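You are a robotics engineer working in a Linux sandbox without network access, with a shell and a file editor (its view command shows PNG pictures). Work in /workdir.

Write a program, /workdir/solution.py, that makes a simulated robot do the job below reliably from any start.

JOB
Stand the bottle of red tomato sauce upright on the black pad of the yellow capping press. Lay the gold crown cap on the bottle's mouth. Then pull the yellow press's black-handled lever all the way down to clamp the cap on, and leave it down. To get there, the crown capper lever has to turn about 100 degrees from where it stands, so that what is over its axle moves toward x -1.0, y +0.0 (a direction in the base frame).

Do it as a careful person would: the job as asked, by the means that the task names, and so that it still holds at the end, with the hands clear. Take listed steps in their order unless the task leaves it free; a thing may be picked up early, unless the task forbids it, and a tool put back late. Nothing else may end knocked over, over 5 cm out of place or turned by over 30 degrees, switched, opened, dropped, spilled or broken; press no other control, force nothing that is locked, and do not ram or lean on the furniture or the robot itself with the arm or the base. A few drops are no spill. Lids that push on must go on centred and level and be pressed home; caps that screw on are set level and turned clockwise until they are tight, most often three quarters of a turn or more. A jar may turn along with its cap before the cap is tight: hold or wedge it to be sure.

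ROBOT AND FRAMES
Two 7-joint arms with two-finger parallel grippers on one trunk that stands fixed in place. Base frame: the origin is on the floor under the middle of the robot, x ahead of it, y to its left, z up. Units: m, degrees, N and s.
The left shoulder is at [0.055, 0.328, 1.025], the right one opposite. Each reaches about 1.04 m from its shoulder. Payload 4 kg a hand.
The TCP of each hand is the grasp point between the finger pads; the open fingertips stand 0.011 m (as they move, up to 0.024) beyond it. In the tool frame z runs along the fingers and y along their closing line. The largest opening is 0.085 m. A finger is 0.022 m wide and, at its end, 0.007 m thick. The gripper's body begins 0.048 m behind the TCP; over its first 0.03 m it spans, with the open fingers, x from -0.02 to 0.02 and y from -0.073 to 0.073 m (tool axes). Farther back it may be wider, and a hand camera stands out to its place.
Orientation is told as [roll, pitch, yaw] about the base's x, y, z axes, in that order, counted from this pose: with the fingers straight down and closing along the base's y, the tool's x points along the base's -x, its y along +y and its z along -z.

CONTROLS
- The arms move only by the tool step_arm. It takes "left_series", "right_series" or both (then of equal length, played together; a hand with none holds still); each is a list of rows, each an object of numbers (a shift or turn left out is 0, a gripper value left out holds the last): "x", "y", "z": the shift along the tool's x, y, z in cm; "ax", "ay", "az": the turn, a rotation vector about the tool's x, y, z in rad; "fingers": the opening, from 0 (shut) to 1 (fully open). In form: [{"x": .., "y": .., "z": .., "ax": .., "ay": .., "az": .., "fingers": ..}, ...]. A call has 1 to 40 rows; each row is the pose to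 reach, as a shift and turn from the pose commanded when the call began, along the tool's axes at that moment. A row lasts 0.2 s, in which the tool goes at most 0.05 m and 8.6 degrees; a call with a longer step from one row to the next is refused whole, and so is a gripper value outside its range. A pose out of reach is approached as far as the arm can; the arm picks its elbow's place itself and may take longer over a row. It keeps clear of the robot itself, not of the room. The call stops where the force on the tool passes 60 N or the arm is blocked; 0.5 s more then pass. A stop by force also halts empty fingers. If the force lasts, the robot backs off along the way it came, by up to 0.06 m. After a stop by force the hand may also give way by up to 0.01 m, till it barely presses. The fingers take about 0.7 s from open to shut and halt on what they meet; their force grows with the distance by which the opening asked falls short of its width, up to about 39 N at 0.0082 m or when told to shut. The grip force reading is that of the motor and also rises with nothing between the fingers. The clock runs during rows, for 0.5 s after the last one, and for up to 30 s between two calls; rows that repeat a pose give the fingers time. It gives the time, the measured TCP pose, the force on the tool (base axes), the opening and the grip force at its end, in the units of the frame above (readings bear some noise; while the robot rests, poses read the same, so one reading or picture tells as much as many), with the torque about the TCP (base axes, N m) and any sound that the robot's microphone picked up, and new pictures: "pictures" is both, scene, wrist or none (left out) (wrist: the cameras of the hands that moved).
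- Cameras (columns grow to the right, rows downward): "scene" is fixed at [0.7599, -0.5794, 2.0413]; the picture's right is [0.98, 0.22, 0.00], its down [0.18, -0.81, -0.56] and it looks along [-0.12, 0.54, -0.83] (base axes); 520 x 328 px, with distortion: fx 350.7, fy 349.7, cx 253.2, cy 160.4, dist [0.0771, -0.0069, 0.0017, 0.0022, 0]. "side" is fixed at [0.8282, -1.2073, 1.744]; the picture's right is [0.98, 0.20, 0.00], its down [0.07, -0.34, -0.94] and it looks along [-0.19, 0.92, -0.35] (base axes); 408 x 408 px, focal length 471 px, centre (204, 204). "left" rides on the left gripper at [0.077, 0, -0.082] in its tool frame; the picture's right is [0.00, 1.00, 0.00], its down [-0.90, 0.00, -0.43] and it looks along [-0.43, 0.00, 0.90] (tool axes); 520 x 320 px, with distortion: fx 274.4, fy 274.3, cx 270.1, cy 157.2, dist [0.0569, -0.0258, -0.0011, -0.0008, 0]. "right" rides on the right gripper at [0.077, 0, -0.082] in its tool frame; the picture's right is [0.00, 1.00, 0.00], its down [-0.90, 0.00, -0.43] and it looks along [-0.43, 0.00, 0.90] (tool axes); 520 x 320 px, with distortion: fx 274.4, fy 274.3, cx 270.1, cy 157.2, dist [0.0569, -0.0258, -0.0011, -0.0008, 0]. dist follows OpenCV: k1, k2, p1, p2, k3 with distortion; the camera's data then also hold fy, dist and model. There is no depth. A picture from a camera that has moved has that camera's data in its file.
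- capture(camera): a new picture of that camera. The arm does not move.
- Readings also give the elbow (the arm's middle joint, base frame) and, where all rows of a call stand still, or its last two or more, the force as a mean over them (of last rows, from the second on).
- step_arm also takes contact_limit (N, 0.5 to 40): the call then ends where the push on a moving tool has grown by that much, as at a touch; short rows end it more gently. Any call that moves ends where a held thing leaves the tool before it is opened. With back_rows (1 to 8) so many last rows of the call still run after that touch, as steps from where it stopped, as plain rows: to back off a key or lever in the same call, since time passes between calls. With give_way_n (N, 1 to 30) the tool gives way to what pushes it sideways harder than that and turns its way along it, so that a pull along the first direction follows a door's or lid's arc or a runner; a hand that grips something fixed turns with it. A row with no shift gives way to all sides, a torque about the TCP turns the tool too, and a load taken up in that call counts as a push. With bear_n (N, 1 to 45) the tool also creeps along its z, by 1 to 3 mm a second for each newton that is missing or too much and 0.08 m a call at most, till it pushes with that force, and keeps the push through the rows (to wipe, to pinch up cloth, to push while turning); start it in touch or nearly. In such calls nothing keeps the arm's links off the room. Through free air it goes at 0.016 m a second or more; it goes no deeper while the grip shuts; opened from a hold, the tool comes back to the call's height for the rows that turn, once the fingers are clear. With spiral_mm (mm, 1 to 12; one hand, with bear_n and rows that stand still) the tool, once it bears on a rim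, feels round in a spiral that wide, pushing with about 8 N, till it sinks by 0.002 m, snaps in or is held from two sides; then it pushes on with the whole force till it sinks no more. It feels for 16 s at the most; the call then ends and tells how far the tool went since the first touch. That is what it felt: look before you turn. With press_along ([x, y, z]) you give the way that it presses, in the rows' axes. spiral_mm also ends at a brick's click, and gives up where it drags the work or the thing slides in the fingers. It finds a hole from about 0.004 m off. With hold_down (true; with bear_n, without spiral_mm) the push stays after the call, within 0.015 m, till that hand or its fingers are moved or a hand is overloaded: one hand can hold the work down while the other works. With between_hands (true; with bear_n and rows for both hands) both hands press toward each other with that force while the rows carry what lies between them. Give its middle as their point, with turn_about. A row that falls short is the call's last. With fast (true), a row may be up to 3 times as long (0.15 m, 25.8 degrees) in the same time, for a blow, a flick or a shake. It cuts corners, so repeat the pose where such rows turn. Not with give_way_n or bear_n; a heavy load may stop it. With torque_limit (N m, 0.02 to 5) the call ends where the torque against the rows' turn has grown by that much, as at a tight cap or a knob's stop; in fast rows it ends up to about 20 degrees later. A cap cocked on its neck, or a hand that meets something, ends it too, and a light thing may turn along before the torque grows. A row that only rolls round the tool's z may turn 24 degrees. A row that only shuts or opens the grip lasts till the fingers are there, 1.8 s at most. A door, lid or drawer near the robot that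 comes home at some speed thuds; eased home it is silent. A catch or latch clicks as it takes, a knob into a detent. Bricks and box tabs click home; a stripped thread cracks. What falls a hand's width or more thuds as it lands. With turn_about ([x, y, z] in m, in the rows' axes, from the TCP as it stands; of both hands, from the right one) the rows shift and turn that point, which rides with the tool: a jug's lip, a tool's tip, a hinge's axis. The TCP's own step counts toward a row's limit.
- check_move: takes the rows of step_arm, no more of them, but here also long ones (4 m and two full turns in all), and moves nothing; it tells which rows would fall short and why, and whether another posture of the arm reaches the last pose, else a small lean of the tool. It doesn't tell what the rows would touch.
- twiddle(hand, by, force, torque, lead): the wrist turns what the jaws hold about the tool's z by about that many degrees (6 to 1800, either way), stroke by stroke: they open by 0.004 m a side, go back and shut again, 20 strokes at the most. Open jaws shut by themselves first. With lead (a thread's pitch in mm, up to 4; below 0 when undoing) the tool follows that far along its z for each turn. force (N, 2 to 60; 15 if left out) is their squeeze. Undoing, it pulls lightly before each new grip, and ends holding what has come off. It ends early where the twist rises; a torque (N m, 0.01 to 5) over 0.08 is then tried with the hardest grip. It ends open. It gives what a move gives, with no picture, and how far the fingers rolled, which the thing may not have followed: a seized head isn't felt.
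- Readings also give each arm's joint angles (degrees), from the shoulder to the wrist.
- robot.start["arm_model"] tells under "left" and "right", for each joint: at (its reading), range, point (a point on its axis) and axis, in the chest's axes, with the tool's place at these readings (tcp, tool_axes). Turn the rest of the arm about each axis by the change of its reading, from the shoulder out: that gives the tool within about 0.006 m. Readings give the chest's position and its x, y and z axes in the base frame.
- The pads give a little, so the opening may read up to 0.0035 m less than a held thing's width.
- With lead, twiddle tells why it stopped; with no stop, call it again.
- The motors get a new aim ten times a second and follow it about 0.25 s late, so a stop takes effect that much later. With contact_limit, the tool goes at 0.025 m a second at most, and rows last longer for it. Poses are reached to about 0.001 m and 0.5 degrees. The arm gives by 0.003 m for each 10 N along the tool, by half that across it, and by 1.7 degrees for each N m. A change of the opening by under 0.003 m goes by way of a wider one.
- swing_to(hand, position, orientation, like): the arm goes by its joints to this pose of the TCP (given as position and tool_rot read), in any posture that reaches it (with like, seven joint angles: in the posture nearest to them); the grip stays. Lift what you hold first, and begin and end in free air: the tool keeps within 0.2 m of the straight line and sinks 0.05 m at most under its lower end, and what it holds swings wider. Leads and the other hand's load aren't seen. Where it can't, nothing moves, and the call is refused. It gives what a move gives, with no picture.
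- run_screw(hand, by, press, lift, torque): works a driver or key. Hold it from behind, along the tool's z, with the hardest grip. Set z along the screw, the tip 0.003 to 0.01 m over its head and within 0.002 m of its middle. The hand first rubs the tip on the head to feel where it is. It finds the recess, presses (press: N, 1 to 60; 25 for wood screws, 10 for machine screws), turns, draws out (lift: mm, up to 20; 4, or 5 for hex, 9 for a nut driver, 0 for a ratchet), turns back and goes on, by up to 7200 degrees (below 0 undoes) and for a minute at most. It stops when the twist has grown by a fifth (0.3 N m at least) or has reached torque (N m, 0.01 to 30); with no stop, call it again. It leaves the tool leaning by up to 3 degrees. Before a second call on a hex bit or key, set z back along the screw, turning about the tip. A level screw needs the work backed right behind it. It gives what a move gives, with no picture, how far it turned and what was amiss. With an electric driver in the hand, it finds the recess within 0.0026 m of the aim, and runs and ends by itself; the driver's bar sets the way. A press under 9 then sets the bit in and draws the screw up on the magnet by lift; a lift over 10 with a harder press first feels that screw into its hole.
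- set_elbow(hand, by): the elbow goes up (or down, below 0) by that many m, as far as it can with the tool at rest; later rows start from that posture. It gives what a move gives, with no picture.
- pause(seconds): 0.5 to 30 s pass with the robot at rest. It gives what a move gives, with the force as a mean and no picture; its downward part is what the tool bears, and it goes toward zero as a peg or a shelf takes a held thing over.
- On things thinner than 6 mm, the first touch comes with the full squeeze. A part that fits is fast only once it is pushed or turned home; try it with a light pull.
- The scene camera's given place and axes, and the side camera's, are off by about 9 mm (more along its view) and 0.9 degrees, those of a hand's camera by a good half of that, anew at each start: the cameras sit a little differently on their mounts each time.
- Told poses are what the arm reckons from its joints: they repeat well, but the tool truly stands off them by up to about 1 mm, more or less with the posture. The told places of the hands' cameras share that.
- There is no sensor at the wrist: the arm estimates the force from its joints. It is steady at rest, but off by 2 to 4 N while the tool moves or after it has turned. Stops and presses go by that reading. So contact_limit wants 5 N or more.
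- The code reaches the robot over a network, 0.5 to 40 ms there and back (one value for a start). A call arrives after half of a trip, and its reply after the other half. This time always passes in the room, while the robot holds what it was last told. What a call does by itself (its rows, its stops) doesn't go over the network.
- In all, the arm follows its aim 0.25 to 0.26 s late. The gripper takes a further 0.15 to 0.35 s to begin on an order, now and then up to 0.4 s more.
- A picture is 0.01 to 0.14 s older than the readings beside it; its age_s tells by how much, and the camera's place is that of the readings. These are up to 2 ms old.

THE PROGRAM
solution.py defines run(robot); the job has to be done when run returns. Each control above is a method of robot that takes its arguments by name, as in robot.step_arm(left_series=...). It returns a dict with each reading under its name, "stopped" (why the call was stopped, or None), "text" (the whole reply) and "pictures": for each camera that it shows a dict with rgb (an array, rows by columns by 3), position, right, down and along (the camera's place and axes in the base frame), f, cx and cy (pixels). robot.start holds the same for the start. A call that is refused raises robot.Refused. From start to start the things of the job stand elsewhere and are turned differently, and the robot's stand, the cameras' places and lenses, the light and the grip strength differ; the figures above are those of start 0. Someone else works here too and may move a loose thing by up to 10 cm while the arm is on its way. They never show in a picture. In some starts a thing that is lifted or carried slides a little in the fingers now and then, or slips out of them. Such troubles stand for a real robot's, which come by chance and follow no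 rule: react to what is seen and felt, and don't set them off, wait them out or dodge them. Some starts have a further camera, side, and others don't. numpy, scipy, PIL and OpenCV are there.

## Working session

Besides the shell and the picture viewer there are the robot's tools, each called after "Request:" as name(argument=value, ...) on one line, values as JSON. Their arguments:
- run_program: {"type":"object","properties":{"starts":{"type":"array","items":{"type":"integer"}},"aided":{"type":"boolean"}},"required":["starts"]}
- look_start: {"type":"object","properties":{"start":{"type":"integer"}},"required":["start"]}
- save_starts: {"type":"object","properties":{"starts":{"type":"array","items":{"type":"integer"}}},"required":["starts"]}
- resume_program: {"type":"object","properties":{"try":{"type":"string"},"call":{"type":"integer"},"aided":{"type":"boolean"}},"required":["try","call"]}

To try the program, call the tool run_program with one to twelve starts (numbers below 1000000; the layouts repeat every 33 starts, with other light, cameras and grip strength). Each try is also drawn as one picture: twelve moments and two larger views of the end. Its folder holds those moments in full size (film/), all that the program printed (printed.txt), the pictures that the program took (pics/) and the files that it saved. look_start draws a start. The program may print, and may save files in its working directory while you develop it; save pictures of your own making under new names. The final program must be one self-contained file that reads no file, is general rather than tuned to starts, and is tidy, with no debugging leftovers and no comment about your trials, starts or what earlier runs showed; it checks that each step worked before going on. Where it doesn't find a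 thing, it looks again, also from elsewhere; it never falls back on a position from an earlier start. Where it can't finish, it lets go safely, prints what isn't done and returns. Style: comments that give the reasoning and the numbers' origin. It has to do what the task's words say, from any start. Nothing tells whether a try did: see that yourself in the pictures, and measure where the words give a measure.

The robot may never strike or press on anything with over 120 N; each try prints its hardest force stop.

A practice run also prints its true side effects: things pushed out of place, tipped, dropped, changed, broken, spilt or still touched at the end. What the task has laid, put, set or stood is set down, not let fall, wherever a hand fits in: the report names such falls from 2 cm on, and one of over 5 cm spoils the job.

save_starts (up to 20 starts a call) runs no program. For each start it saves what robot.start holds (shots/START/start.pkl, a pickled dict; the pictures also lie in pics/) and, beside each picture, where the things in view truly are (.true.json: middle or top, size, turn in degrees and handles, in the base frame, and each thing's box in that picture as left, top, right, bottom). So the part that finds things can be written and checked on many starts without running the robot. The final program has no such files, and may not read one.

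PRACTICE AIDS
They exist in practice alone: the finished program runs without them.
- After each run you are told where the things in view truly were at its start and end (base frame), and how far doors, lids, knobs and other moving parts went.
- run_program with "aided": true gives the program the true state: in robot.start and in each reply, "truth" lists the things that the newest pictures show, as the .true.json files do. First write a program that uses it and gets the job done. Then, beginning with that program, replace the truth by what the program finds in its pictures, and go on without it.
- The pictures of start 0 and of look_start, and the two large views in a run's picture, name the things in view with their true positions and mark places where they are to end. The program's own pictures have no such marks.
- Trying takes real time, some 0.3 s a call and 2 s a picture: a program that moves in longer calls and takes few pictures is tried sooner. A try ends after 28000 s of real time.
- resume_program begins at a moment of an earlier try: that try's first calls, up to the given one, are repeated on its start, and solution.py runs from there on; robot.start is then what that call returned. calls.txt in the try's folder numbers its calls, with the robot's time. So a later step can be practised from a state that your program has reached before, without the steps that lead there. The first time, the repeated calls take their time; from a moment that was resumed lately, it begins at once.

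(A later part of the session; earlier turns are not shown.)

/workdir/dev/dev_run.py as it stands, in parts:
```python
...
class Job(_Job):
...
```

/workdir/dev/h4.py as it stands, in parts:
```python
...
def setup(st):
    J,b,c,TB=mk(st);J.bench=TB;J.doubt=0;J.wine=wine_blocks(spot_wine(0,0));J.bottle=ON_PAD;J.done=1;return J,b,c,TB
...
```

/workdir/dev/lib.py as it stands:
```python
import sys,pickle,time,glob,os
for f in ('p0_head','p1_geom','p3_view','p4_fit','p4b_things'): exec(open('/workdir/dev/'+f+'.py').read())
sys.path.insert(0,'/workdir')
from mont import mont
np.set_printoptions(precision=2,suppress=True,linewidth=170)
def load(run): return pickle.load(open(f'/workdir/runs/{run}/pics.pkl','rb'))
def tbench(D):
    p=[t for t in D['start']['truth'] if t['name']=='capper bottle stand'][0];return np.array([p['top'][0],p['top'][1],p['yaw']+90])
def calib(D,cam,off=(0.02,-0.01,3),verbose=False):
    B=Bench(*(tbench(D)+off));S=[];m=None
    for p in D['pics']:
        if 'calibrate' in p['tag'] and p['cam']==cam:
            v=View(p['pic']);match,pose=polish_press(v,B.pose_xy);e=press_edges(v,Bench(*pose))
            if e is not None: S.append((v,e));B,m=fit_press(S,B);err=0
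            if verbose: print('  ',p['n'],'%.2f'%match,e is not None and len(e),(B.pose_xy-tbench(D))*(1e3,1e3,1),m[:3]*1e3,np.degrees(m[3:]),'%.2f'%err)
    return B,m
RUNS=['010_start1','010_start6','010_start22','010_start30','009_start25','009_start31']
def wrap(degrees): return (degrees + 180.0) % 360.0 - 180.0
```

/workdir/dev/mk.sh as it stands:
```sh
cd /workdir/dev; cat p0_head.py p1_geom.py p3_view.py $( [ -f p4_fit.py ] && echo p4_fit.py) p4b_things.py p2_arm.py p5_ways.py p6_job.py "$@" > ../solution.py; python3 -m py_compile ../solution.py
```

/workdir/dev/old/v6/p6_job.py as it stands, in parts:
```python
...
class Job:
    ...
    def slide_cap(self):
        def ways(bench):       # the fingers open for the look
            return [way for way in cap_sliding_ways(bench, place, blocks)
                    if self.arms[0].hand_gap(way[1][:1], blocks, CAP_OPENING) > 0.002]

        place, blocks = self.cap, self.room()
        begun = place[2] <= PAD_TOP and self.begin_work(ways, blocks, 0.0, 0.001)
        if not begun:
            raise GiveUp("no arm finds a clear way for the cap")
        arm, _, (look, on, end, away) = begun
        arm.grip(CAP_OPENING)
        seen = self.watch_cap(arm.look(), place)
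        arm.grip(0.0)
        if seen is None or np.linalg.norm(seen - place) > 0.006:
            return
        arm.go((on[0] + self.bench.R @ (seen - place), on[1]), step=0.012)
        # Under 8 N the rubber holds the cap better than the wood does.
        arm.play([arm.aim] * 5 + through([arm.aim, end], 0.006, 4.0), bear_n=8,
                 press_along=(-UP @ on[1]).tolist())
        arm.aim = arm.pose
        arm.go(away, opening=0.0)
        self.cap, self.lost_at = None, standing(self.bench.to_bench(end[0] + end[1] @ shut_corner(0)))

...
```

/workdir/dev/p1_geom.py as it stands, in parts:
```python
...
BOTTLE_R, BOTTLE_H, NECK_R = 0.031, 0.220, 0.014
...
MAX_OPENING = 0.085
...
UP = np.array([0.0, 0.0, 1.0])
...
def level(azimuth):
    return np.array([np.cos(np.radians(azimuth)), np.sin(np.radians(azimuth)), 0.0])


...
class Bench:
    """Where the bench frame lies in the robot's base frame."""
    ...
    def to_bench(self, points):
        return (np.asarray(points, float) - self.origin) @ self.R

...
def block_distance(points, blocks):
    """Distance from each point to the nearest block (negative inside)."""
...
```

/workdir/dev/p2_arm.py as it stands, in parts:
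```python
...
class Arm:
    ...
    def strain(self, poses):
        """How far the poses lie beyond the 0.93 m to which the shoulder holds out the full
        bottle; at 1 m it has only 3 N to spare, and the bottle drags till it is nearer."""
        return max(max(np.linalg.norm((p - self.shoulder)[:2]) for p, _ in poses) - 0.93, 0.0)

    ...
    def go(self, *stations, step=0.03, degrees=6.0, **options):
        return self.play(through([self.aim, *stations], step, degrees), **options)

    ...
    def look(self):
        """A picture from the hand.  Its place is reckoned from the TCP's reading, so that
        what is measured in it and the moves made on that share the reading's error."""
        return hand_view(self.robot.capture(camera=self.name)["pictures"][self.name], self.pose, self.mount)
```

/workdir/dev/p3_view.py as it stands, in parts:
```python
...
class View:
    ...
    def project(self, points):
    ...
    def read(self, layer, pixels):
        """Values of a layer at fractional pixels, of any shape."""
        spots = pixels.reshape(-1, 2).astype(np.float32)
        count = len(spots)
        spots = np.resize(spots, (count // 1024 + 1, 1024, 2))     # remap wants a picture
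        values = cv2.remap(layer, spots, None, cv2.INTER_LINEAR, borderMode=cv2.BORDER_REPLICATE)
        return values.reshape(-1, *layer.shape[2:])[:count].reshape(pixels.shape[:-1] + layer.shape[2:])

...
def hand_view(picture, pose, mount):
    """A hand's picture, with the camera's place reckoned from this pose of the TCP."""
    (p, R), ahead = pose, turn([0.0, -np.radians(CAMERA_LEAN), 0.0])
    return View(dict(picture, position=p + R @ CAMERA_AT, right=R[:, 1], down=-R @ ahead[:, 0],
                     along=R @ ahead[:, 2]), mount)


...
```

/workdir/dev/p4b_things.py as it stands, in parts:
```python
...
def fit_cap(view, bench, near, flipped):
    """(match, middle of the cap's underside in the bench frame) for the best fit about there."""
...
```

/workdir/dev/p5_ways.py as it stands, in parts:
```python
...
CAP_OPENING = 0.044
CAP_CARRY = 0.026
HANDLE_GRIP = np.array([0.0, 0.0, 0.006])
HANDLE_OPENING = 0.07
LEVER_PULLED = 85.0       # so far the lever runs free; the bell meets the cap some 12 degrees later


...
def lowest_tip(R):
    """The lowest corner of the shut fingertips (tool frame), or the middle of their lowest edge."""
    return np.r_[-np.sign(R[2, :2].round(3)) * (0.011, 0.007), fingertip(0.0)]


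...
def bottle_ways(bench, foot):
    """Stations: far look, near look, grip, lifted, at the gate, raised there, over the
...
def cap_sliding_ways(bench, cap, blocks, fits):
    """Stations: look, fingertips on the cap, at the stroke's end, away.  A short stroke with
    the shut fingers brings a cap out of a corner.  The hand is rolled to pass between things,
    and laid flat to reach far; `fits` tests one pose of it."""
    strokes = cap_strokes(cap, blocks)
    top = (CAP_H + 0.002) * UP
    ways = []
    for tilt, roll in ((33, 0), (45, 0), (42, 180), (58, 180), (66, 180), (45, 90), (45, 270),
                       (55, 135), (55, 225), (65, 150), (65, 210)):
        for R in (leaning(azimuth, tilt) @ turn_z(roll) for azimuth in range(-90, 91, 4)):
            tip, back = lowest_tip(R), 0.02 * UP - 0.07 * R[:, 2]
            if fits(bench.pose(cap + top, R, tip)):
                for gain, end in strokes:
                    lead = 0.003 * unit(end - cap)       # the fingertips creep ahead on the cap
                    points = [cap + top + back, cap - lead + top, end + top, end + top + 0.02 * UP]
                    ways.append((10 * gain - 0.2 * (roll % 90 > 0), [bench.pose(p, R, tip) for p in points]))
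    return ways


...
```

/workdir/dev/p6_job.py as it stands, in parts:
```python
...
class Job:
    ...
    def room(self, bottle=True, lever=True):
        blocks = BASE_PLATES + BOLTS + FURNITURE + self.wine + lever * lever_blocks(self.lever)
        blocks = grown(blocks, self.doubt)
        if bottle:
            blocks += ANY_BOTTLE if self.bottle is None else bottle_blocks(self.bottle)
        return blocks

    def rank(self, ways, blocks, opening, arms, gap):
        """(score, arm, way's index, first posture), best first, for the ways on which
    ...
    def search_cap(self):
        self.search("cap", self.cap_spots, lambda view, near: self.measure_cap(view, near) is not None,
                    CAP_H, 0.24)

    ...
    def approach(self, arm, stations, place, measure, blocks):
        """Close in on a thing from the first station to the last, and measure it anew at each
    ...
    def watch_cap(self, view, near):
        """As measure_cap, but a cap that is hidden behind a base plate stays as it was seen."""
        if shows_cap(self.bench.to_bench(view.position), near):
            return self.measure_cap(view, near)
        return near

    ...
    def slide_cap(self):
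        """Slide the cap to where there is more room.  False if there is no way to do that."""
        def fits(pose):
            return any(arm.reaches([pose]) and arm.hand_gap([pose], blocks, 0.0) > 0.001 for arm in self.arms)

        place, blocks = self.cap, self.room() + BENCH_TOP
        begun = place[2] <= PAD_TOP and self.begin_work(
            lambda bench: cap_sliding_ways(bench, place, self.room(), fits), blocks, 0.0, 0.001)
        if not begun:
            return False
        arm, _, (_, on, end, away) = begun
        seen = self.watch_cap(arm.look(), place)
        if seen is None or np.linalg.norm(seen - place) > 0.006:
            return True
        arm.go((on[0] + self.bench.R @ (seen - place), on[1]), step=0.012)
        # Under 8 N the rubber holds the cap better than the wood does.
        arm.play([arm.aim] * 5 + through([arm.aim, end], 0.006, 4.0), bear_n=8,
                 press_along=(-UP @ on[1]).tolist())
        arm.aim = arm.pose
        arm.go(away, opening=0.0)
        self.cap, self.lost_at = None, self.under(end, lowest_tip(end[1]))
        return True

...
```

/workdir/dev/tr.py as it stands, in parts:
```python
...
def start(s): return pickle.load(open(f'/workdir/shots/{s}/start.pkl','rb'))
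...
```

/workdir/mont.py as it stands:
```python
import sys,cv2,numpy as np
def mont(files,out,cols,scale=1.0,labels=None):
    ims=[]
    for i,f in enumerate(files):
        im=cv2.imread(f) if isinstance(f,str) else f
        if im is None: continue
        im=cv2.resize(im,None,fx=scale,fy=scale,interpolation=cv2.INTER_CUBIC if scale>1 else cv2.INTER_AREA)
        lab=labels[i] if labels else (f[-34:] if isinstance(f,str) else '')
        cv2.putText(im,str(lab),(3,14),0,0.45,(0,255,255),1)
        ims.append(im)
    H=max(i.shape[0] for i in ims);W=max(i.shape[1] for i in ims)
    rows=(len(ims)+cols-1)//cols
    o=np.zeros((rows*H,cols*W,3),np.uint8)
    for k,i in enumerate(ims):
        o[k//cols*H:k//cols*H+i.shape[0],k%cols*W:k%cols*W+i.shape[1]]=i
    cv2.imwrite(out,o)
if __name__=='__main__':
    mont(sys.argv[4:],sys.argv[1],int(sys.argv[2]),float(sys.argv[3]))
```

```bash
cd /workdir/dev; cat > dev_resume.py <<'E'

_run2=run
def run(robot):
    S=robot.start
    if 'arm_model' not in S: S['arm_model']=pickle.load(open('/workdir/shots/22/start.pkl','rb'))['arm_model'];print('model added')
    if 'scene' not in (S.get('pictures') or {}):
        r=robot.capture(camera='scene');S['pictures']=dict(r['pictures']);S['truth']=r.get('truth',[])
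    _run2(robot)
E
sh mk.sh dev_log.py dev_run.py dev_resume.py; tail -2 ../runs/026_start121/calls.txt
```

```text
249 384.7 s swing_to
250 388.4 s swing_to
```

Request:
resume_program(try="026_start121", call=251, aided=true)

```text
refused: call: 1 to 250 in that try
```

Request:
resume_program(try="026_start121", call=250, aided=true)

```text
start 121: the program ran to its end; ended at 1186 s after 449 calls; force stops 0; side effects: none; picture: runs/030_start121/film.png
truly, at the start (base frame, m): sauce bottle middle [0.632, -0.193, 0.97], turned 99.0 degrees; capper bottle stand top [0.736, 0.16, 0.87], turned -90.0 degrees; crown cap middle [0.934, 0.392, 0.863], turned 179.0 degrees; first sauce bottle mouth top [0.632, -0.193, 1.08], turned 99.0 degrees; crown capper lever middle [0.79, 0.116, 1.407], turned to 0.0 degrees (shut 0.0, open 105.0); brass weight middle [0.686, -0.3, 0.891], turned -90.0 degrees; brass weight middle [0.686, -0.37, 0.883], turned -90.0 degrees; brass weight middle [0.686, -0.425, 0.878], turned -90.0 degrees; crown capper ram middle [0.736, 0.16, 1.243], slid to 0.0 (shut 0.0, open 0.088); brass weight middle [0.686, -0.47, 0.874], turned -90.0 degrees; brass weight middle [0.686, -0.51, 0.871], turned -90.0 degrees
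truly, at the end (base frame, m): sauce bottle middle [0.736, 0.161, 0.98], turned 129.0 degrees; capper bottle stand top [0.736, 0.16, 0.87], turned -90.0 degrees; crown cap middle [1.006, 0.402, 0.863], turned -178.0 degrees; first sauce bottle mouth top [0.736, 0.161, 1.09], turned 129.0 degrees; crown capper lever middle [0.79, 0.116, 1.407], turned to 0.0 degrees (shut 0.0, open 105.0); brass weight middle [0.686, -0.3, 0.891], turned -90.0 degrees; brass weight middle [0.686, -0.37, 0.883], turned -90.0 degrees; brass weight middle [0.686, -0.425, 0.878], turned -90.0 degrees; crown capper ram middle [0.736, 0.16, 1.243], slid to 0.0 (shut 0.0, open 0.088); brass weight middle [0.686, -0.47, 0.874], turned -90.0 degrees; brass weight middle [0.686, -0.51, 0.871], turned -90.0 degrees
truly, parts that move: crown capper lever turns from 0 (shut) to 105 (open) degrees: 0 at the start, 0 to 0 on the way, 0 at the end; crown capper ram slides from 0 (shut) to 88 (open) mm: 0 at the start, 0 to 0 on the way, 0 at the end; bottling bench cap drawer slides from 0 (shut) to 234 (open) mm: 0 at the start, 0 to 0 on the way, 0 at the end; bottle corker ram slides from 0 (shut) to 100 (open) mm: 0 at the start, 0 to 0 on the way, 0 at the end; bottling bench label drawer slides from 0 (shut) to 234 (open) mm: 0 at the start, 0 to 0 on the way, 0 at the end; left balance pan slides from 0 (shut) to 20 (open) mm: 0 at the start, 0 to 0 on the way, 0 at the end; balance beam turns from 0 (shut) to 8 (open) degrees: 0 at the start, 0 to 0 on the way, 0 at the end; bottle corker lever turns from 0 (shut) to 105 (open) degrees: 0 at the start, 0 to 0 on the way, 0 at the end
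Not done: lay the cap on its mouth; pull the lever down (the cap won't lie on the middle of the bottle's mouth).
calls 448 cpu 82
```

```bash
cd /workdir/runs/030_start121; grep -v "force\|fit_cap\|cap_spots\|fit_bottle\|spot_bottle\|press_edges\|look_at" detail.txt | cut -c1-150 | head -70; python3 - <<'E'
import pickle
D=pickle.load(open('pics.pkl','rb'))
print([(i,p['n']) for i,p in enumerate(D['pics']) if 'slide_cap' in p['tag']])
E
```

```text
       finger_edges 44
#23 t=430 calibrate left True [-0.6  0.1 -0.1] n=4 wine [320. 405.  10. 105.]
#27 t=436 begin_work ('left', 116) (0.5s)
#28 t=436 search_bottle true [ 1.  0. 10.] tilt 0 err [-3.2 -0.7  0. ] (1.3s)
       finger_edges 44
#60 t=488 calibrate left True [-0.5 -0.1 -0.1] n=8 wine [320. 405.  10. 105.]
#65 t=501 begin_work ('left', 24) (4.2s)
#66 t=501 measure_bottle [ 2.1  0.6 10. ] true [ 1.  0. 10.] tilt 0 err [1.1 0.6 0. ] (0.2s)
#68 t=503 measure_bottle [ 0.5  0.3 10. ] true [ 1.  0. 10.] tilt 0 err [-0.5  0.3  0. ] (0.2s)
#69 t=505 approach [2.7 1.  0. ] (0.4s)
       grip 0.0615
#82 t=520 measure_bottle [ 1.5  1.2 10. ] true [ 0.  1. 10.] tilt 0 err [1.5 0.2 0. ] (0.2s)
#82 t=520 carry_bottle  (0.2s)
#83 t=520 begin_work None (0.1s)
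#88 t=533 begin_work ('left', 59) (0.3s)
#89 t=533 measure_cap None  true [270. 242.   0.] tilt 0 (0.3s)
#89 t=533 begin_work None (0.0s)
#96 t=548 begin_work ('left', 68) (0.6s)
#97 t=548 measure_cap None  true [270. 242.   0.] tilt 0 (0.3s)
#101 t=556 begin_work ('left', 168) (0.6s)
#102 t=556 measure_cap None  true [270. 242.   0.] tilt 0 (0.2s)
#104 t=559 begin_work ('left', 116) (0.5s)
#105 t=559 measure_cap None  true [270. 242.   0.] tilt 0 (0.3s)
#108 t=565 begin_work ('left', 146) (0.5s)
#109 t=565 measure_cap None  true [270. 242.   0.] tilt 0 (0.2s)
#114 t=576 begin_work ('left', 21) (0.7s)
#115 t=576 measure_cap None  true [270. 242.   0.] tilt 0 (0.1s)
#120 t=586 begin_work ('left', 94) (0.3s)
#121 t=586 measure_cap [271.  242.4   0. ]  true [270. 242.   0.] tilt 0 err [ 1.   0.4 -0. ] (0.3s)
#121 t=586 begin_work None (0.1s)
       grip 0.0
#133 t=614 begin_work ('left', 71) (3.4s)
#134 t=614 measure_cap None  true [270. 242.   0.] tilt 0 (0.2s)
#134 t=614 slide_cap  (3.6s)
#144 t=635 begin_work ('left', 109) (0.7s)
#145 t=635 measure_cap [270.7 242.9   0. ]  true [270. 242.   0.] tilt 0 err [ 0.7  0.9 -0. ] (0.0s)
#145 t=635 begin_work None (0.1s)
       grip 0.0
#154 t=656 begin_work ('left', 74) (2.8s)
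#155 t=656 measure_cap [277.7 237.    0. ]  true [270. 242.   0.] tilt 0 err [ 7.7 -5.  -0. ] (0.1s)
#155 t=656 slide_cap  (2.9s)
#155 t=656 begin_work None (0.1s)
#155 t=656 begin_work None (0.9s)
#155 t=656 slide_cap  (0.9s)
#156 t=656 begin_work None (0.1s)
#162 t=670 begin_work ('left', 59) (0.5s)
#163 t=670 measure_cap [-20.   58.5  10. ]  true [270. 242.   0.] tilt 0 err [-290.  -183.5   10. ] (0.3s)
#169 t=686 begin_work ('left', 100) (1.6s)
#170 t=686 measure_cap None  true [270. 242.   0.] tilt 0 (0.3s)
#171 t=687 approach None (0.3s)
#174 t=692 begin_work ('left', 52) (0.5s)
#175 t=692 measure_cap None  true [270. 242.   0.] tilt 0 (0.3s)
#177 t=696 begin_work ('left', 68) (0.6s)
#178 t=696 measure_cap None  true [270. 242.   0.] tilt 0 (0.3s)
#180 t=700 begin_work ('left', 68) (0.5s)
#181 t=700 measure_cap None  true [270. 242.   0.] tilt 0 (0.2s)
#184 t=705 begin_work ('left', 114) (0.4s)
#185 t=705 measure_cap None  true [270. 242.   0.] tilt 0 (0.1s)
#189 t=715 begin_work ('left', 56) (0.6s)
#190 t=715 measure_cap None  true [270. 242.   0.] tilt 0 (0.1s)
#197 t=728 begin_work ('left', 94) (0.8s)
#198 t=728 measure_cap [271.2 242.2   0. ]  true [270. 242.   0.] tilt 0 err [ 1.2  0.2 -0. ] (0.3s)
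#198 t=728 begin_work None (0.1s)
       grip 0.0
#207 t=752 begin_work ('left', 71) (2.8s)
#208 t=752 measure_cap None  true [270. 242.   0.] tilt 0 (0.2s)
#208 t=752 slide_cap  (3.1s)
#219 t=773 begin_work ('left', 109) (0.9s)
#220 t=773 measure_cap [270.7 242.8   0. ]  true [270. 242.   0.] tilt 0 err [ 0.7  0.8 -0. ] (0.0s)
#220 t=773 begin_work None (0.1s)
[(22, 134), (25, 155), (36, 208), (39, 231), (47, 288), (56, 340), (64, 396), (65, 399), (72, 443)]
```

```bash
cd /workdir/dev; cat > c36.py <<'E'
from lib import *
D=load('030_start121');TB=Bench(*tbench(D));ims=[];labs=[]
for i in (21,22,25,36,39,47,56,64,65,72,15,16):
    p=D['pics'][i];v=hand_view(p['pic'],p['pose'],p['mount']);B=Bench(*p['bench']);c=np.array([1.006,0.402,0.86])
    px=v.project(c+0.003*UP);im=p['pic']['rgb'][...,::-1].copy();cv2.circle(im,tuple(px.astype(int)),30,(255,255,0))
    f=[fit_cap(v,B,B.to_bench(c),fl) for fl in(False,True)]
    ims.append(im);labs.append('%d %.2f %.2f %s'%(p['n'],f[0][0],f[1][0],((f[0][1]-B.to_bench(c))*1e3).round()))
mont(ims,'/workdir/v/a.png',3,1,labs)
E
python3 c36.py
```

```text
(no output)
```

View /workdir/v/a.png

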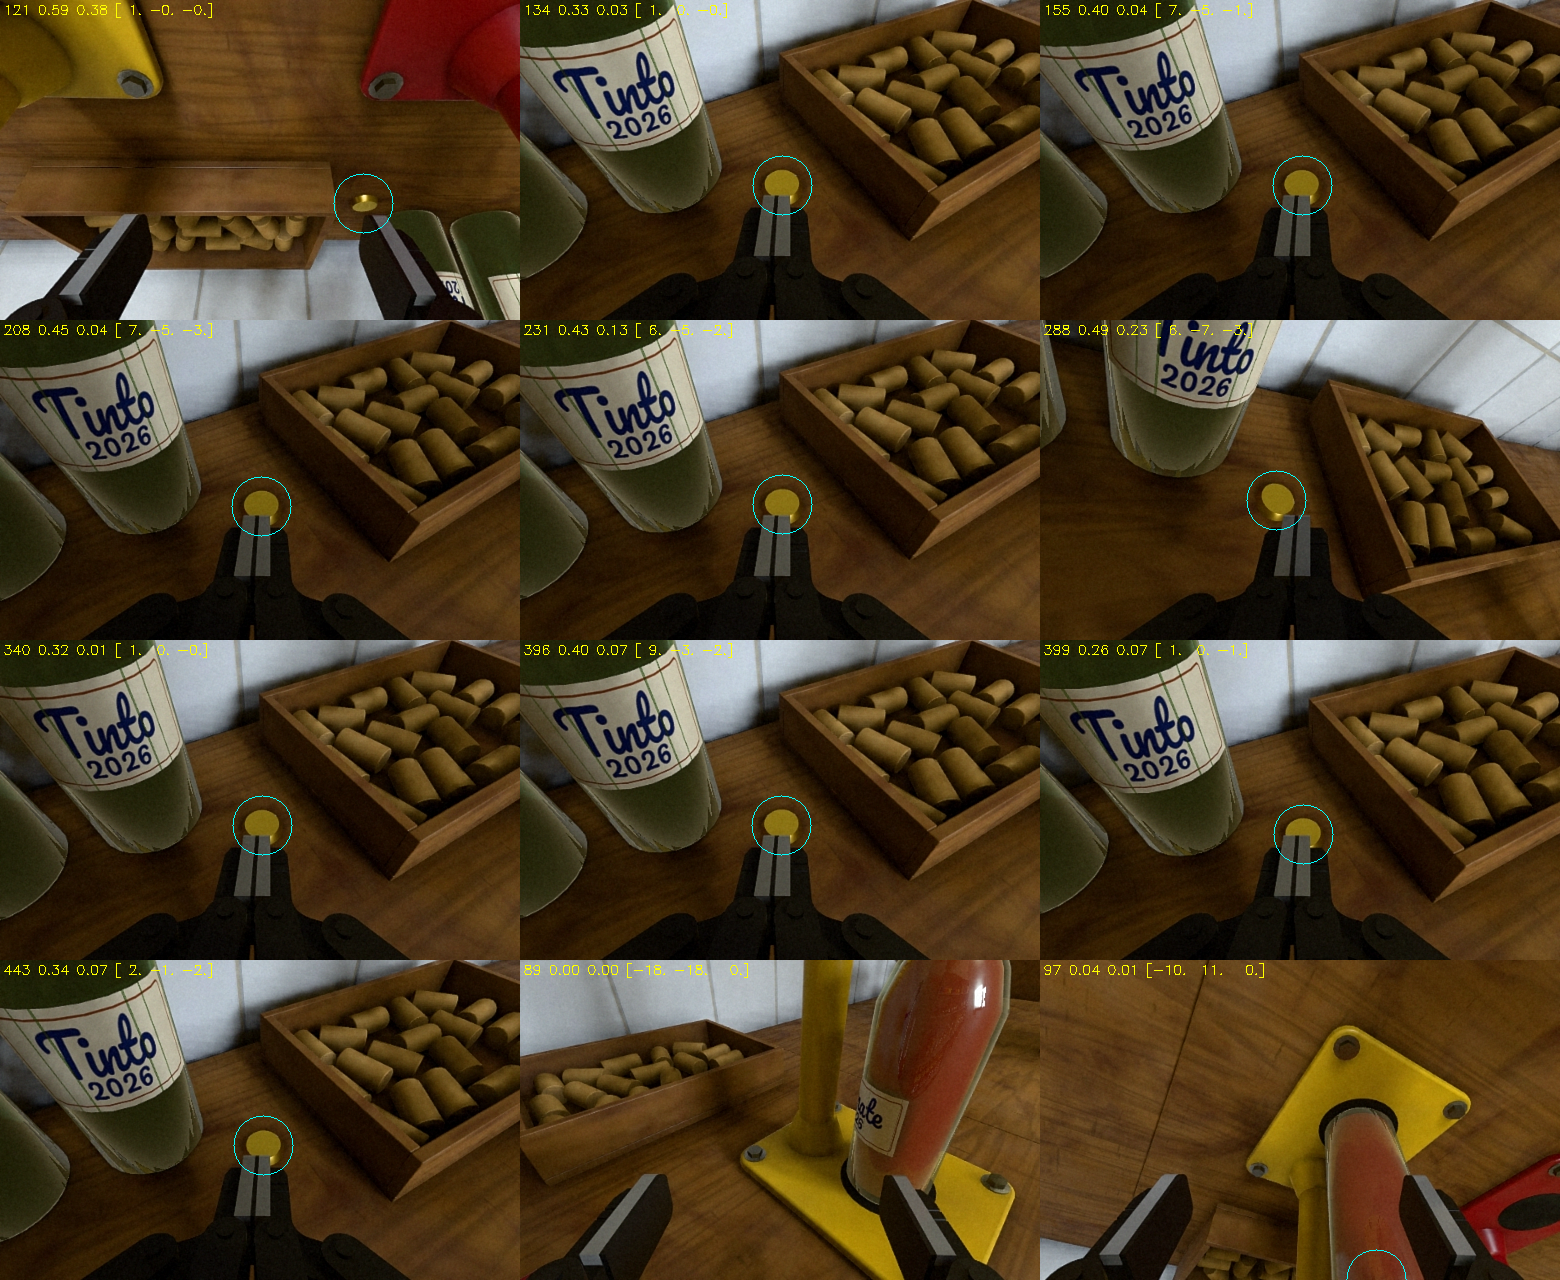

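```bash
cd /workdir/dev; python3 - <<'E'
s=open('p5_ways.py').read()
s=s.replace('''            tip, back = lowest_tip(R), 0.02 * UP - 0.07 * R[:, 2]
''','''            tip, look = lowest_tip(R), cap + top - 0.095 * R[:, 2]     # nearer, the fingers hide it
''').replace("points = [cap + top + back, cap - lead","points = [look, cap - lead")
open('p5_ways.py','w').write(s)
s=open('p6_job.py').read()
s=s.replace('''        arm, _, (_, on, end, away) = begun
        seen = self.watch_cap(arm.look(), place)
        if seen is None or np.linalg.norm(seen - place) > 0.006:
            return True
        arm.go((on[0] + self.bench.R @ (seen - place), on[1]), step=0.012)
''','''        arm, _, (look, on, end, away) = begun
        if self.approach(arm, [look, on], place, self.watch_cap, blocks) is None:
            return True
''')
open('p6_job.py','w').write(s)
E
sh mk.sh dev_log.py dev_run.py dev_resume.py; export OMP_NUM_THREADS=1; (timeout 570 python3 h4.py 22  30 > /tmp/o1 & timeout 570 python3 h4.py 3 25 >/tmp/o2; wait); cat /tmp/o1 /tmp/o2
```

```text
22 [0.198 0.232] 48s
  ssT  ssT   sT   sT   sT    X   sT    T   sT    -    -    X
  ssT  ssT   sT   sT   sT   sT    -    T    T    -    -    -
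    X    -   sT    T    T    -    -    -    T    -    -    -
30 [0.021 0.116] 19s
   sT   sT   sT   sT    T    T    T   sT    -    -    -   sT
  ssT   sT    -    -    -    T    T    -    -    -    -    -
    X    X    -    -    -    T    T    -    -    -    -    -
3 [0.151 0.187] 41s
    -  ssT  ssT  ssT  ssT    -    -   sT    T    T    -    -
    -   sT   sT   sT    -    -    -    T    T    T    -    -
    -   sT    T   sT    -    -    -    T    T    T    -    -
25 [-0.002  0.098] 19s
   sT   sT   sT    T    T    T    T    -    -    -    -    -
   sT   sT   sT   sT    T    T    T    -    -    -    -    -
    X   sT    -    -    -    T    T    -    -    -    -    -
```

Request:
resume_program(try="026_start121", call=250, aided=true)

```text
start 121: the program ran to its end; ended at 734 s after 197 calls; force stops 0; side effects: none; picture: runs/031_start121/film.png
truly, at the start (base frame, m): sauce bottle middle [0.632, -0.193, 0.97], turned 99.0 degrees; capper bottle stand top [0.736, 0.16, 0.87], turned -90.0 degrees; crown cap middle [0.934, 0.392, 0.863], turned 179.0 degrees; first sauce bottle mouth top [0.632, -0.193, 1.08], turned 99.0 degrees; crown capper lever middle [0.79, 0.116, 1.407], turned to 0.0 degrees (shut 0.0, open 105.0); brass weight middle [0.686, -0.3, 0.891], turned -90.0 degrees; brass weight middle [0.686, -0.37, 0.883], turned -90.0 degrees; brass weight middle [0.686, -0.425, 0.878], turned -90.0 degrees; crown capper ram middle [0.736, 0.16, 1.243], slid to 0.0 (shut 0.0, open 0.088); brass weight middle [0.686, -0.47, 0.874], turned -90.0 degrees; brass weight middle [0.686, -0.51, 0.871], turned -90.0 degrees
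truly, at the end (base frame, m): sauce bottle middle [0.737, 0.161, 0.98], turned 130.0 degrees; capper bottle stand top [0.736, 0.16, 0.87], turned -90.0 degrees; crown cap middle [-29.15, 38.05, -99.997], turned 171.0 degrees; first sauce bottle mouth top [0.737, 0.161, 1.09], turned 130.0 degrees; crown capper lever middle [0.599, 0.116, 1.247], turned to 103.2 degrees (shut 0.0, open 105.0); brass weight middle [0.686, -0.3, 0.891], turned -90.0 degrees; brass weight middle [0.686, -0.37, 0.883], turned -90.0 degrees; crown capper ram middle [0.736, 0.16, 1.156], slid to 0.0865 (shut 0.0, open 0.088); brass weight middle [0.686, -0.425, 0.878], turned -90.0 degrees; brass weight middle [0.686, -0.47, 0.874], turned -90.0 degrees; brass weight middle [0.686, -0.51, 0.871], turned -90.0 degrees
truly, parts that move: crown capper lever turns from 0 (shut) to 105 (open) degrees: 0 at the start, 0 to 103.3 on the way, 103.2 at the end; crown capper ram slides from 0 (shut) to 88 (open) mm: 0 at the start, 0 to 86.5 on the way, 86.5 at the end; bottle corker ram slides from 0 (shut) to 100 (open) mm: 0 at the start, 0 to 0 on the way, 0 at the end; bottle corker lever turns from 0 (shut) to 105 (open) degrees: 0 at the start, 0 to 0 on the way, 0 at the end; bottling bench cap drawer slides from 0 (shut) to 234 (open) mm: 0 at the start, 0 to 0 on the way, 0 at the end; bottling bench cork drawer slides from 0 (shut) to 234 (open) mm: 0 at the start, 0 to 0 on the way, 0 at the end; bottling bench label drawer slides from 0 (shut) to 234 (open) mm: 0 at the start, 0 to 0 on the way, 0 at the end; left balance pan slides from 0 (shut) to 20 (open) mm: 0 at the start, 0 to 0 on the way, 0 at the end
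   REFUSED swing_to stand_bottle/begin_work/cal/calibrate/begin/swing/swing it found no way there; nothing moved
calls 196 cpu 28
```

```bash
cd /workdir/runs/031_start121; grep -v "force\|fit_cap\|cap_spots\|fit_bottle\|spot_bottle\|press_edges\|look_at" detail.txt | cut -c1-150 | tail -36
```

```text
#116 t=574 begin_work None (0.1s)
       grip 0.0
#128 t=605 begin_work ('left', 683) (3.0s)
#129 t=605 measure_cap [271.  241.6   0. ]  true [270. 242.   0.] tilt 0 err [ 1.  -0.4 -0. ] (0.0s)
#130 t=608 approach [ 0.4 -0.8  0. ] (0.1s)
#132 t=614 slide_cap  (3.1s)
#135 t=618 begin_work ('left', 71) (0.2s)
#136 t=618 measure_cap [235.  303.4   0. ]  true [235. 303.   0.] tilt 0 err [ 0.   0.4 -0. ] (0.0s)
#136 t=618 begin_work None (0.3s)
       grip 0.0
#139 t=627 begin_work ('left', 647) (4.3s)
#140 t=627 measure_cap [235.  303.2   0. ]  true [235. 303.   0.] tilt 0 err [ 0.   0.2 -0. ] (0.0s)
#141 t=630 approach [-0.  -0.2  0. ] (0.1s)
#143 t=635 slide_cap  (4.4s)
#146 t=639 begin_work ('left', 85) (0.2s)
#147 t=639 measure_cap [173.6 325.    0. ]  true [174. 325.   0.] tilt 0 err [-0.4 -0.  -0. ] (0.0s)
#152 t=648 begin_work ('left', 133) (1.1s)
#153 t=648 measure_cap [175.  324.3   0. ]  true [174. 325.   0.] tilt 0 err [ 1.  -0.7 -0. ] (0.0s)
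#155 t=650 measure_cap [174.2 325.5   0. ]  true [174. 325.   0.] tilt 0 err [ 0.2  0.5 -0. ] (0.0s)
#156 t=652 approach [0.6 0.6 0. ] (0.1s)
       grip 0.0319
#160 t=660 carry_cap True w=0.0319 (0.0s)
#161 t=661 carry_cap True w=0.0319 (0.0s)
#162 t=661 measure_bottle [ 0.9  0.1 10. ] true [ 1.  1. 10.] tilt 0 err [-0.1 -0.9  0. ] (0.2s)
#164 t=665 carry_cap True w=0.0319 (0.0s)
#168 t=669 measure_cap [  0.6   0.9 230. ]  true [  0.   1. 230.] tilt 0 err [ 0.6 -0.1  0. ] (0.1s)
#169 t=671 put_cap_on  (0.3s)
#173 t=678 begin_work ('left', 6) (0.6s)
       grip 0.0296
       grip 0.0296
#182 t=698 pull_lever  (0.6s)
       grip 0.0
#187 t=708 begin_work ('left', 4) (0.3s)
       grip 0.0
   pressed to 103.6
#191 t=721 press_lever  (0.3s)
```

```bash
cd /workdir/dev; python3 - <<'E'
s=open('p5_ways.py').read()
s=s.replace('''    for tilt, roll in ((33, 0), (45, 0), (42, 180), (58, 180), (66, 180), (45, 90), (45, 270),
                       (55, 135), (55, 225), (65, 150), (65, 210)):
''','''    for tilt, roll in SLIDING_HOLDS:
''').replace('''CAP_CARRY = 0.026
''','''CAP_CARRY = 0.026
# Tilts and rolls for sliding the cap.  The camera must go on top for the flatter ones.
SLIDING_HOLDS = [(33, 0), (45, 0), (45, 90), (45, 270), (55, 135), (55, 225), (65, 150), (65, 210),
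                 (42, 180), (58, 180), (66, 180)]
''')
open('p5_ways.py','w').write(s)
E
cat > dev_slide.py <<'E'

_lay=Job.lay_cap;_strokes=cap_strokes
def lay(s):
    global SLIDING_HOLDS,cap_strokes
    keep=SLIDING_HOLDS
    cap_strokes=lambda cap,blocks:[(g,e) for g,e in _strokes(cap,blocks) if np.linalg.norm(e-cap)<0.04]
    for h in [(45,90),(45,270),(55,135),(55,225),(65,150),(65,210),(33,0),(45,0)]:
        if s.cap is None: s.search_cap()
        SLIDING_HOLDS=[h];c=s.cap;ok=s.slide_cap();e=s.lost_at
        if s.cap is None: s.search_cap()
        print(h,ok,(c*1e3).round(),None if e is None else ((s.cap-e)*1e3).round(),((s.cap-c)*1e3).round())
    SLIDING_HOLDS=keep;cap_strokes=_strokes
    return _lay(s)
Job.lay_cap=lay
E
sh mk.sh dev_log.py dev_run.py dev_slide.py
```

```text
(no output)
```

Request:
run_program(starts=[5,3], aided=true)

```text
start 5: the program ran to its end; ended at 431 s after 261 calls; force stops 0; side effects: none; picture: runs/032_start5/film.png
truly, at the start (base frame, m): sauce bottle middle [0.761, -0.257, 0.97], turned 28.0 degrees; capper bottle stand top [0.786, 0.11, 0.87], turned -90.0 degrees; crown cap middle [0.893, 0.221, 0.863], turned -53.0 degrees; first sauce bottle mouth top [0.761, -0.257, 1.08], turned 28.0 degrees; crown capper lever middle [0.84, 0.066, 1.407], turned to 0.0 degrees (shut 0.0, open 105.0); brass weight middle [0.736, -0.35, 0.891], turned -90.0 degrees; brass weight middle [0.736, -0.42, 0.883], turned -90.0 degrees
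truly, at the end (base frame, m): sauce bottle middle [0.786, 0.111, 0.98], turned 28.0 degrees; capper bottle stand top [0.786, 0.11, 0.87], turned -90.0 degrees; crown cap middle [-29.1, 38.0, -99.997], turned -50.0 degrees; first sauce bottle mouth top [0.786, 0.111, 1.09], turned 28.0 degrees; crown capper lever middle [0.649, 0.066, 1.247], turned to 103.2 degrees (shut 0.0, open 105.0); brass weight middle [0.736, -0.35, 0.891], turned -90.0 degrees; brass weight middle [0.736, -0.42, 0.883], turned -90.0 degrees
truly, parts that move: crown capper lever turns from 0 (shut) to 105 (open) degrees: 0 at the start, 0 to 103.2 on the way, 103.2 at the end; bottle corker ram slides from 0 (shut) to 100 (open) mm: 0 at the start, 0 to 0 on the way, 0 at the end; crown capper ram slides from 0 (shut) to 88 (open) mm: 0 at the start, 0 to 86.5 on the way, 86.5 at the end; bottling bench cap drawer slides from 0 (shut) to 234 (open) mm: 0 at the start, 0 to 0 on the way, 0 at the end; bottle corker lever turns from 0 (shut) to 105 (open) degrees: 0 at the start, 0 to 0 on the way, 0 at the end; bottling bench cork drawer slides from 0 (shut) to 234 (open) mm: 0 at the start, 0 to 0 on the way, 0 at the end; bottling bench label drawer slides from 0 (shut) to 234 (open) mm: 0 at the start, 0 to 0 on the way, 0 at the end; left balance pan slides from 0 (shut) to 20 (open) mm: 0 at the start, 0 to 0 on the way, 0 at the end
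(45, 90) True [106. 110.   0.] [-2.  1.  0.] [-32.   1.   0.]
(45, 270) True [ 74. 111.   0.] [-0.  1.  0.] [-30.   1.   0.]
(55, 135) True [ 44. 112.   0.] [-2.  0.  0.] [-32.   0.   0.]
(55, 225) True [ 12. 112.   0.] [-1.  0.  0.] [-31.   0.   0.]
(65, 150) True [-19. 112.   0.] [-3.  1.  0.] [-33.   1.   0.]
(65, 210) True [-52. 113.   0.] [-2.  0.  0.] [-32.   0.   0.]
(33, 0) True [-84. 113.   0.] [3. 1. 0.] [-27.   1.   0.]
(45, 0) True [-111.  114.    0.] [ 0. -1.  0.] [-30.  -1.   0.]
calls 261 cpu 33

start 3: the program ran to its end; ended at 485 s after 294 calls; force stops 0; side effects: none; picture: runs/032_start3/film.png
truly, at the start (base frame, m): sauce bottle middle [0.898, -0.204, 0.97], turned -88.0 degrees; capper bottle stand top [0.736, -0.04, 0.87], turned -90.0 degrees; crown cap middle [0.887, 0.147, 0.863], turned 157.0 degrees; first sauce bottle mouth top [0.898, -0.204, 1.08], turned -88.0 degrees; crown capper lever middle [0.79, -0.084, 1.407], turned to 0.0 degrees (shut 0.0, open 105.0); brass weight middle [0.686, -0.5, 0.891], turned -90.0 degrees
truly, at the end (base frame, m): sauce bottle middle [0.736, -0.04, 0.98], turned -89.0 degrees; capper bottle stand top [0.736, -0.04, 0.87], turned -90.0 degrees; crown cap middle [-29.15, 37.85, -99.997], turned 158.0 degrees; first sauce bottle mouth top [0.736, -0.04, 1.09], turned -89.0 degrees; crown capper lever middle [0.599, -0.084, 1.247], turned to 103.2 degrees (shut 0.0, open 105.0); brass weight middle [0.686, -0.5, 0.891], turned -90.0 degrees
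truly, parts that move: crown capper lever turns from 0 (shut) to 105 (open) degrees: 0 at the start, 0 to 103.3 on the way, 103.2 at the end; crown capper ram slides from 0 (shut) to 88 (open) mm: 0 at the start, 0 to 86.5 on the way, 86.5 at the end; bottle corker ram slides from 0 (shut) to 100 (open) mm: 0 at the start, 0 to 0 on the way, 0 at the end; bottling bench cap drawer slides from 0 (shut) to 234 (open) mm: 0 at the start, 0 to 0 on the way, 0 at the end; bottle corker lever turns from 0 (shut) to 105 (open) degrees: 0 at the start, 0 to 0 on the way, 0 at the end; bottling bench cork drawer slides from 0 (shut) to 234 (open) mm: 0 at the start, 0 to 0 on the way, 0 at the end
(45, 90) True [152. 188.   0.] [-2. -0.  0.] [-28. -15.   0.]
(45, 270) True [124. 173.   0.] [-2. -0.  0.] [-28. -15.   0.]
(55, 135) True [ 95. 157.   0.] [-0. -1.  0.] [-30.  -6.   0.]
(55, 225) True [ 66. 152.   0.] [-3.  0.  0.] [-33.   0.   0.]
(65, 150) True [ 33. 152.   0.] [-0. -0.  0.] [-30.  -0.   0.]
(65, 210) True [  3. 152.   0.] [-2.  1.  0.] [-32.   1.   0.]
(33, 0) True [-29. 153.   0.] [1. 1. 0.] [-29.   1.   0.]
(45, 0) True [-58. 154.   0.] [2. 2. 0.] [-28.   2.   0.]
   REFUSED swing_to pull_lever/begin_work/begin/swing/swing it found no way there; nothing moved
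calls 294 cpu 37
```

```bash
cd /workdir/dev; sh mk.sh; cat > h7.py <<'E'
exec(open("h4.py").read().split("\nif __name__")[0])
for st in map(int,sys.argv[1:]):
    J,b,c,TB=setup(st);J.done=0;t=time.time();out=[];bl=J.room(bottle=False)
    for r in (0.06,0.1):
        row=''
        for a in range(0,360,45):
            p=b+r*level(a)
            if p[0]<-0.17 or block_distance(p[None]+0.003*UP,bl)[0]<BOTTLE_R: row+='     -';continue
            W=bottle_ways(TB,p);rk=J.rank(W,bl,MAX_OPENING,J.arms,0.004)
            row+='%6s'%('X' if not rk else 'T%d'%(100*rk[0][1].strain(W[rk[0][2]][1])))
        out.append(row)
    print('%2d'%st,b[:2],'|'.join(out),'%.0fs'%(time.time()-t),flush=True)
E
export OMP_NUM_THREADS=1; (timeout 570 python3 h7.py 23 32 10 3 9 12 2 8 > /tmp/o1 & timeout 570 python3 h7.py 30 25 26 11 16 17 27 21 >/tmp/o2; wait); cat /tmp/o1 /tmp/o2
```

```text
23 [ 0.271 -0.25 ]     T6    T3    T0    T0    T0    T0    T2    T5|     -    T5    T0    T0    T0    T0    T3    T9 17s
32 [ 0.223 -0.258]     T5    T5    T1    T0    T0    T0    T0    T3|    T9    T8    T2    T0    T0    T0    T0    T5 18s
10 [ 0.162 -0.397]      -    T0    T0    T0    T0     -     -     -|     X    T0    T0    T0    T0     -     -     - 11s
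 3 [ 0.162 -0.164]     T0    T0    T0    T0    T0    T0    T0    T0|    T1     -     -     -    T0    T0    T0    T0 17s
 9 [ 0.148 -0.23 ]     T0    T0    T0    T0    T0    T0    T0    T0|    T0    T0    T0    T0    T0    T0    T0    T0 19s
12 [ 0.132 -0.113]     T0     -     -     -    T0    T0    T0    T0|    T0     -     -     -    T0    T0    T0    T0 12s
 2 [ 0.1   -0.354]     T0    T0    T0    T0    T0    T0    T0    T0|    T0    T0    T0    T0    T0    T0     -     - 15s
 8 [ 0.069 -0.343]     T0    T0    T0    T0    T0    T0    T0    T0|    T0    T0    T0    T0    T0    T0    T0     - 15s
30 [ 0.243 -0.181]     T0    T0    T0    T0    T0    T0    T0    T0|    T0     -     -    T0    T0    T0    T0    T0 13s
25 [ 0.175 -0.359]     T0    T0    T0    T0    T0    T0     -     -|    T0    T0    T0    T0    T0    T0     -     - 13s
26 [ 0.18  -0.134]     T0     -     -    T0    T0    T0    T0    T0|    T0     -     -     -    T0    T0    T0    T0 12s
11 [ 0.096 -0.384]     T0    T0    T0    T0    T0    T0    T0     -|    T0    T0    T0    T0    T0    T0     -     - 16s
16 [ 0.082 -0.181]     T0    T0    T0    T0    T0    T0    T0    T0|    T0    T0     -    T0    T0    T0    T0    T0 13s
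17 [ 0.023 -0.409]     T0    T0    T0    T0     -     -    T0    T0|    T0    T0    T0    T0    T0     -    T0     - 15s
27 [ 0.031 -0.344]     T0    T0    T0    T0    T0    T0    T0    T0|    T0    T0    T0    T0    T0     -    T0    T0 12s
21 [ 0.043 -0.111]     T0     -     -     -    T0    T0    T0    T0|    T0     -     -     -    T0    T0    T0    T0 14s
```

```bash
cd /workdir; wc -l solution.py; awk 'length>110' solution.py | wc -l; grep -c "pickle\|truth\|LOG" solution.py; python3 -m pyflakes solution.py 2>&1 | head; cp solution.py dev/old/clean_v9.py
```

```text
1809 solution.py
0
0
python3.13: No module named pyflakes
```

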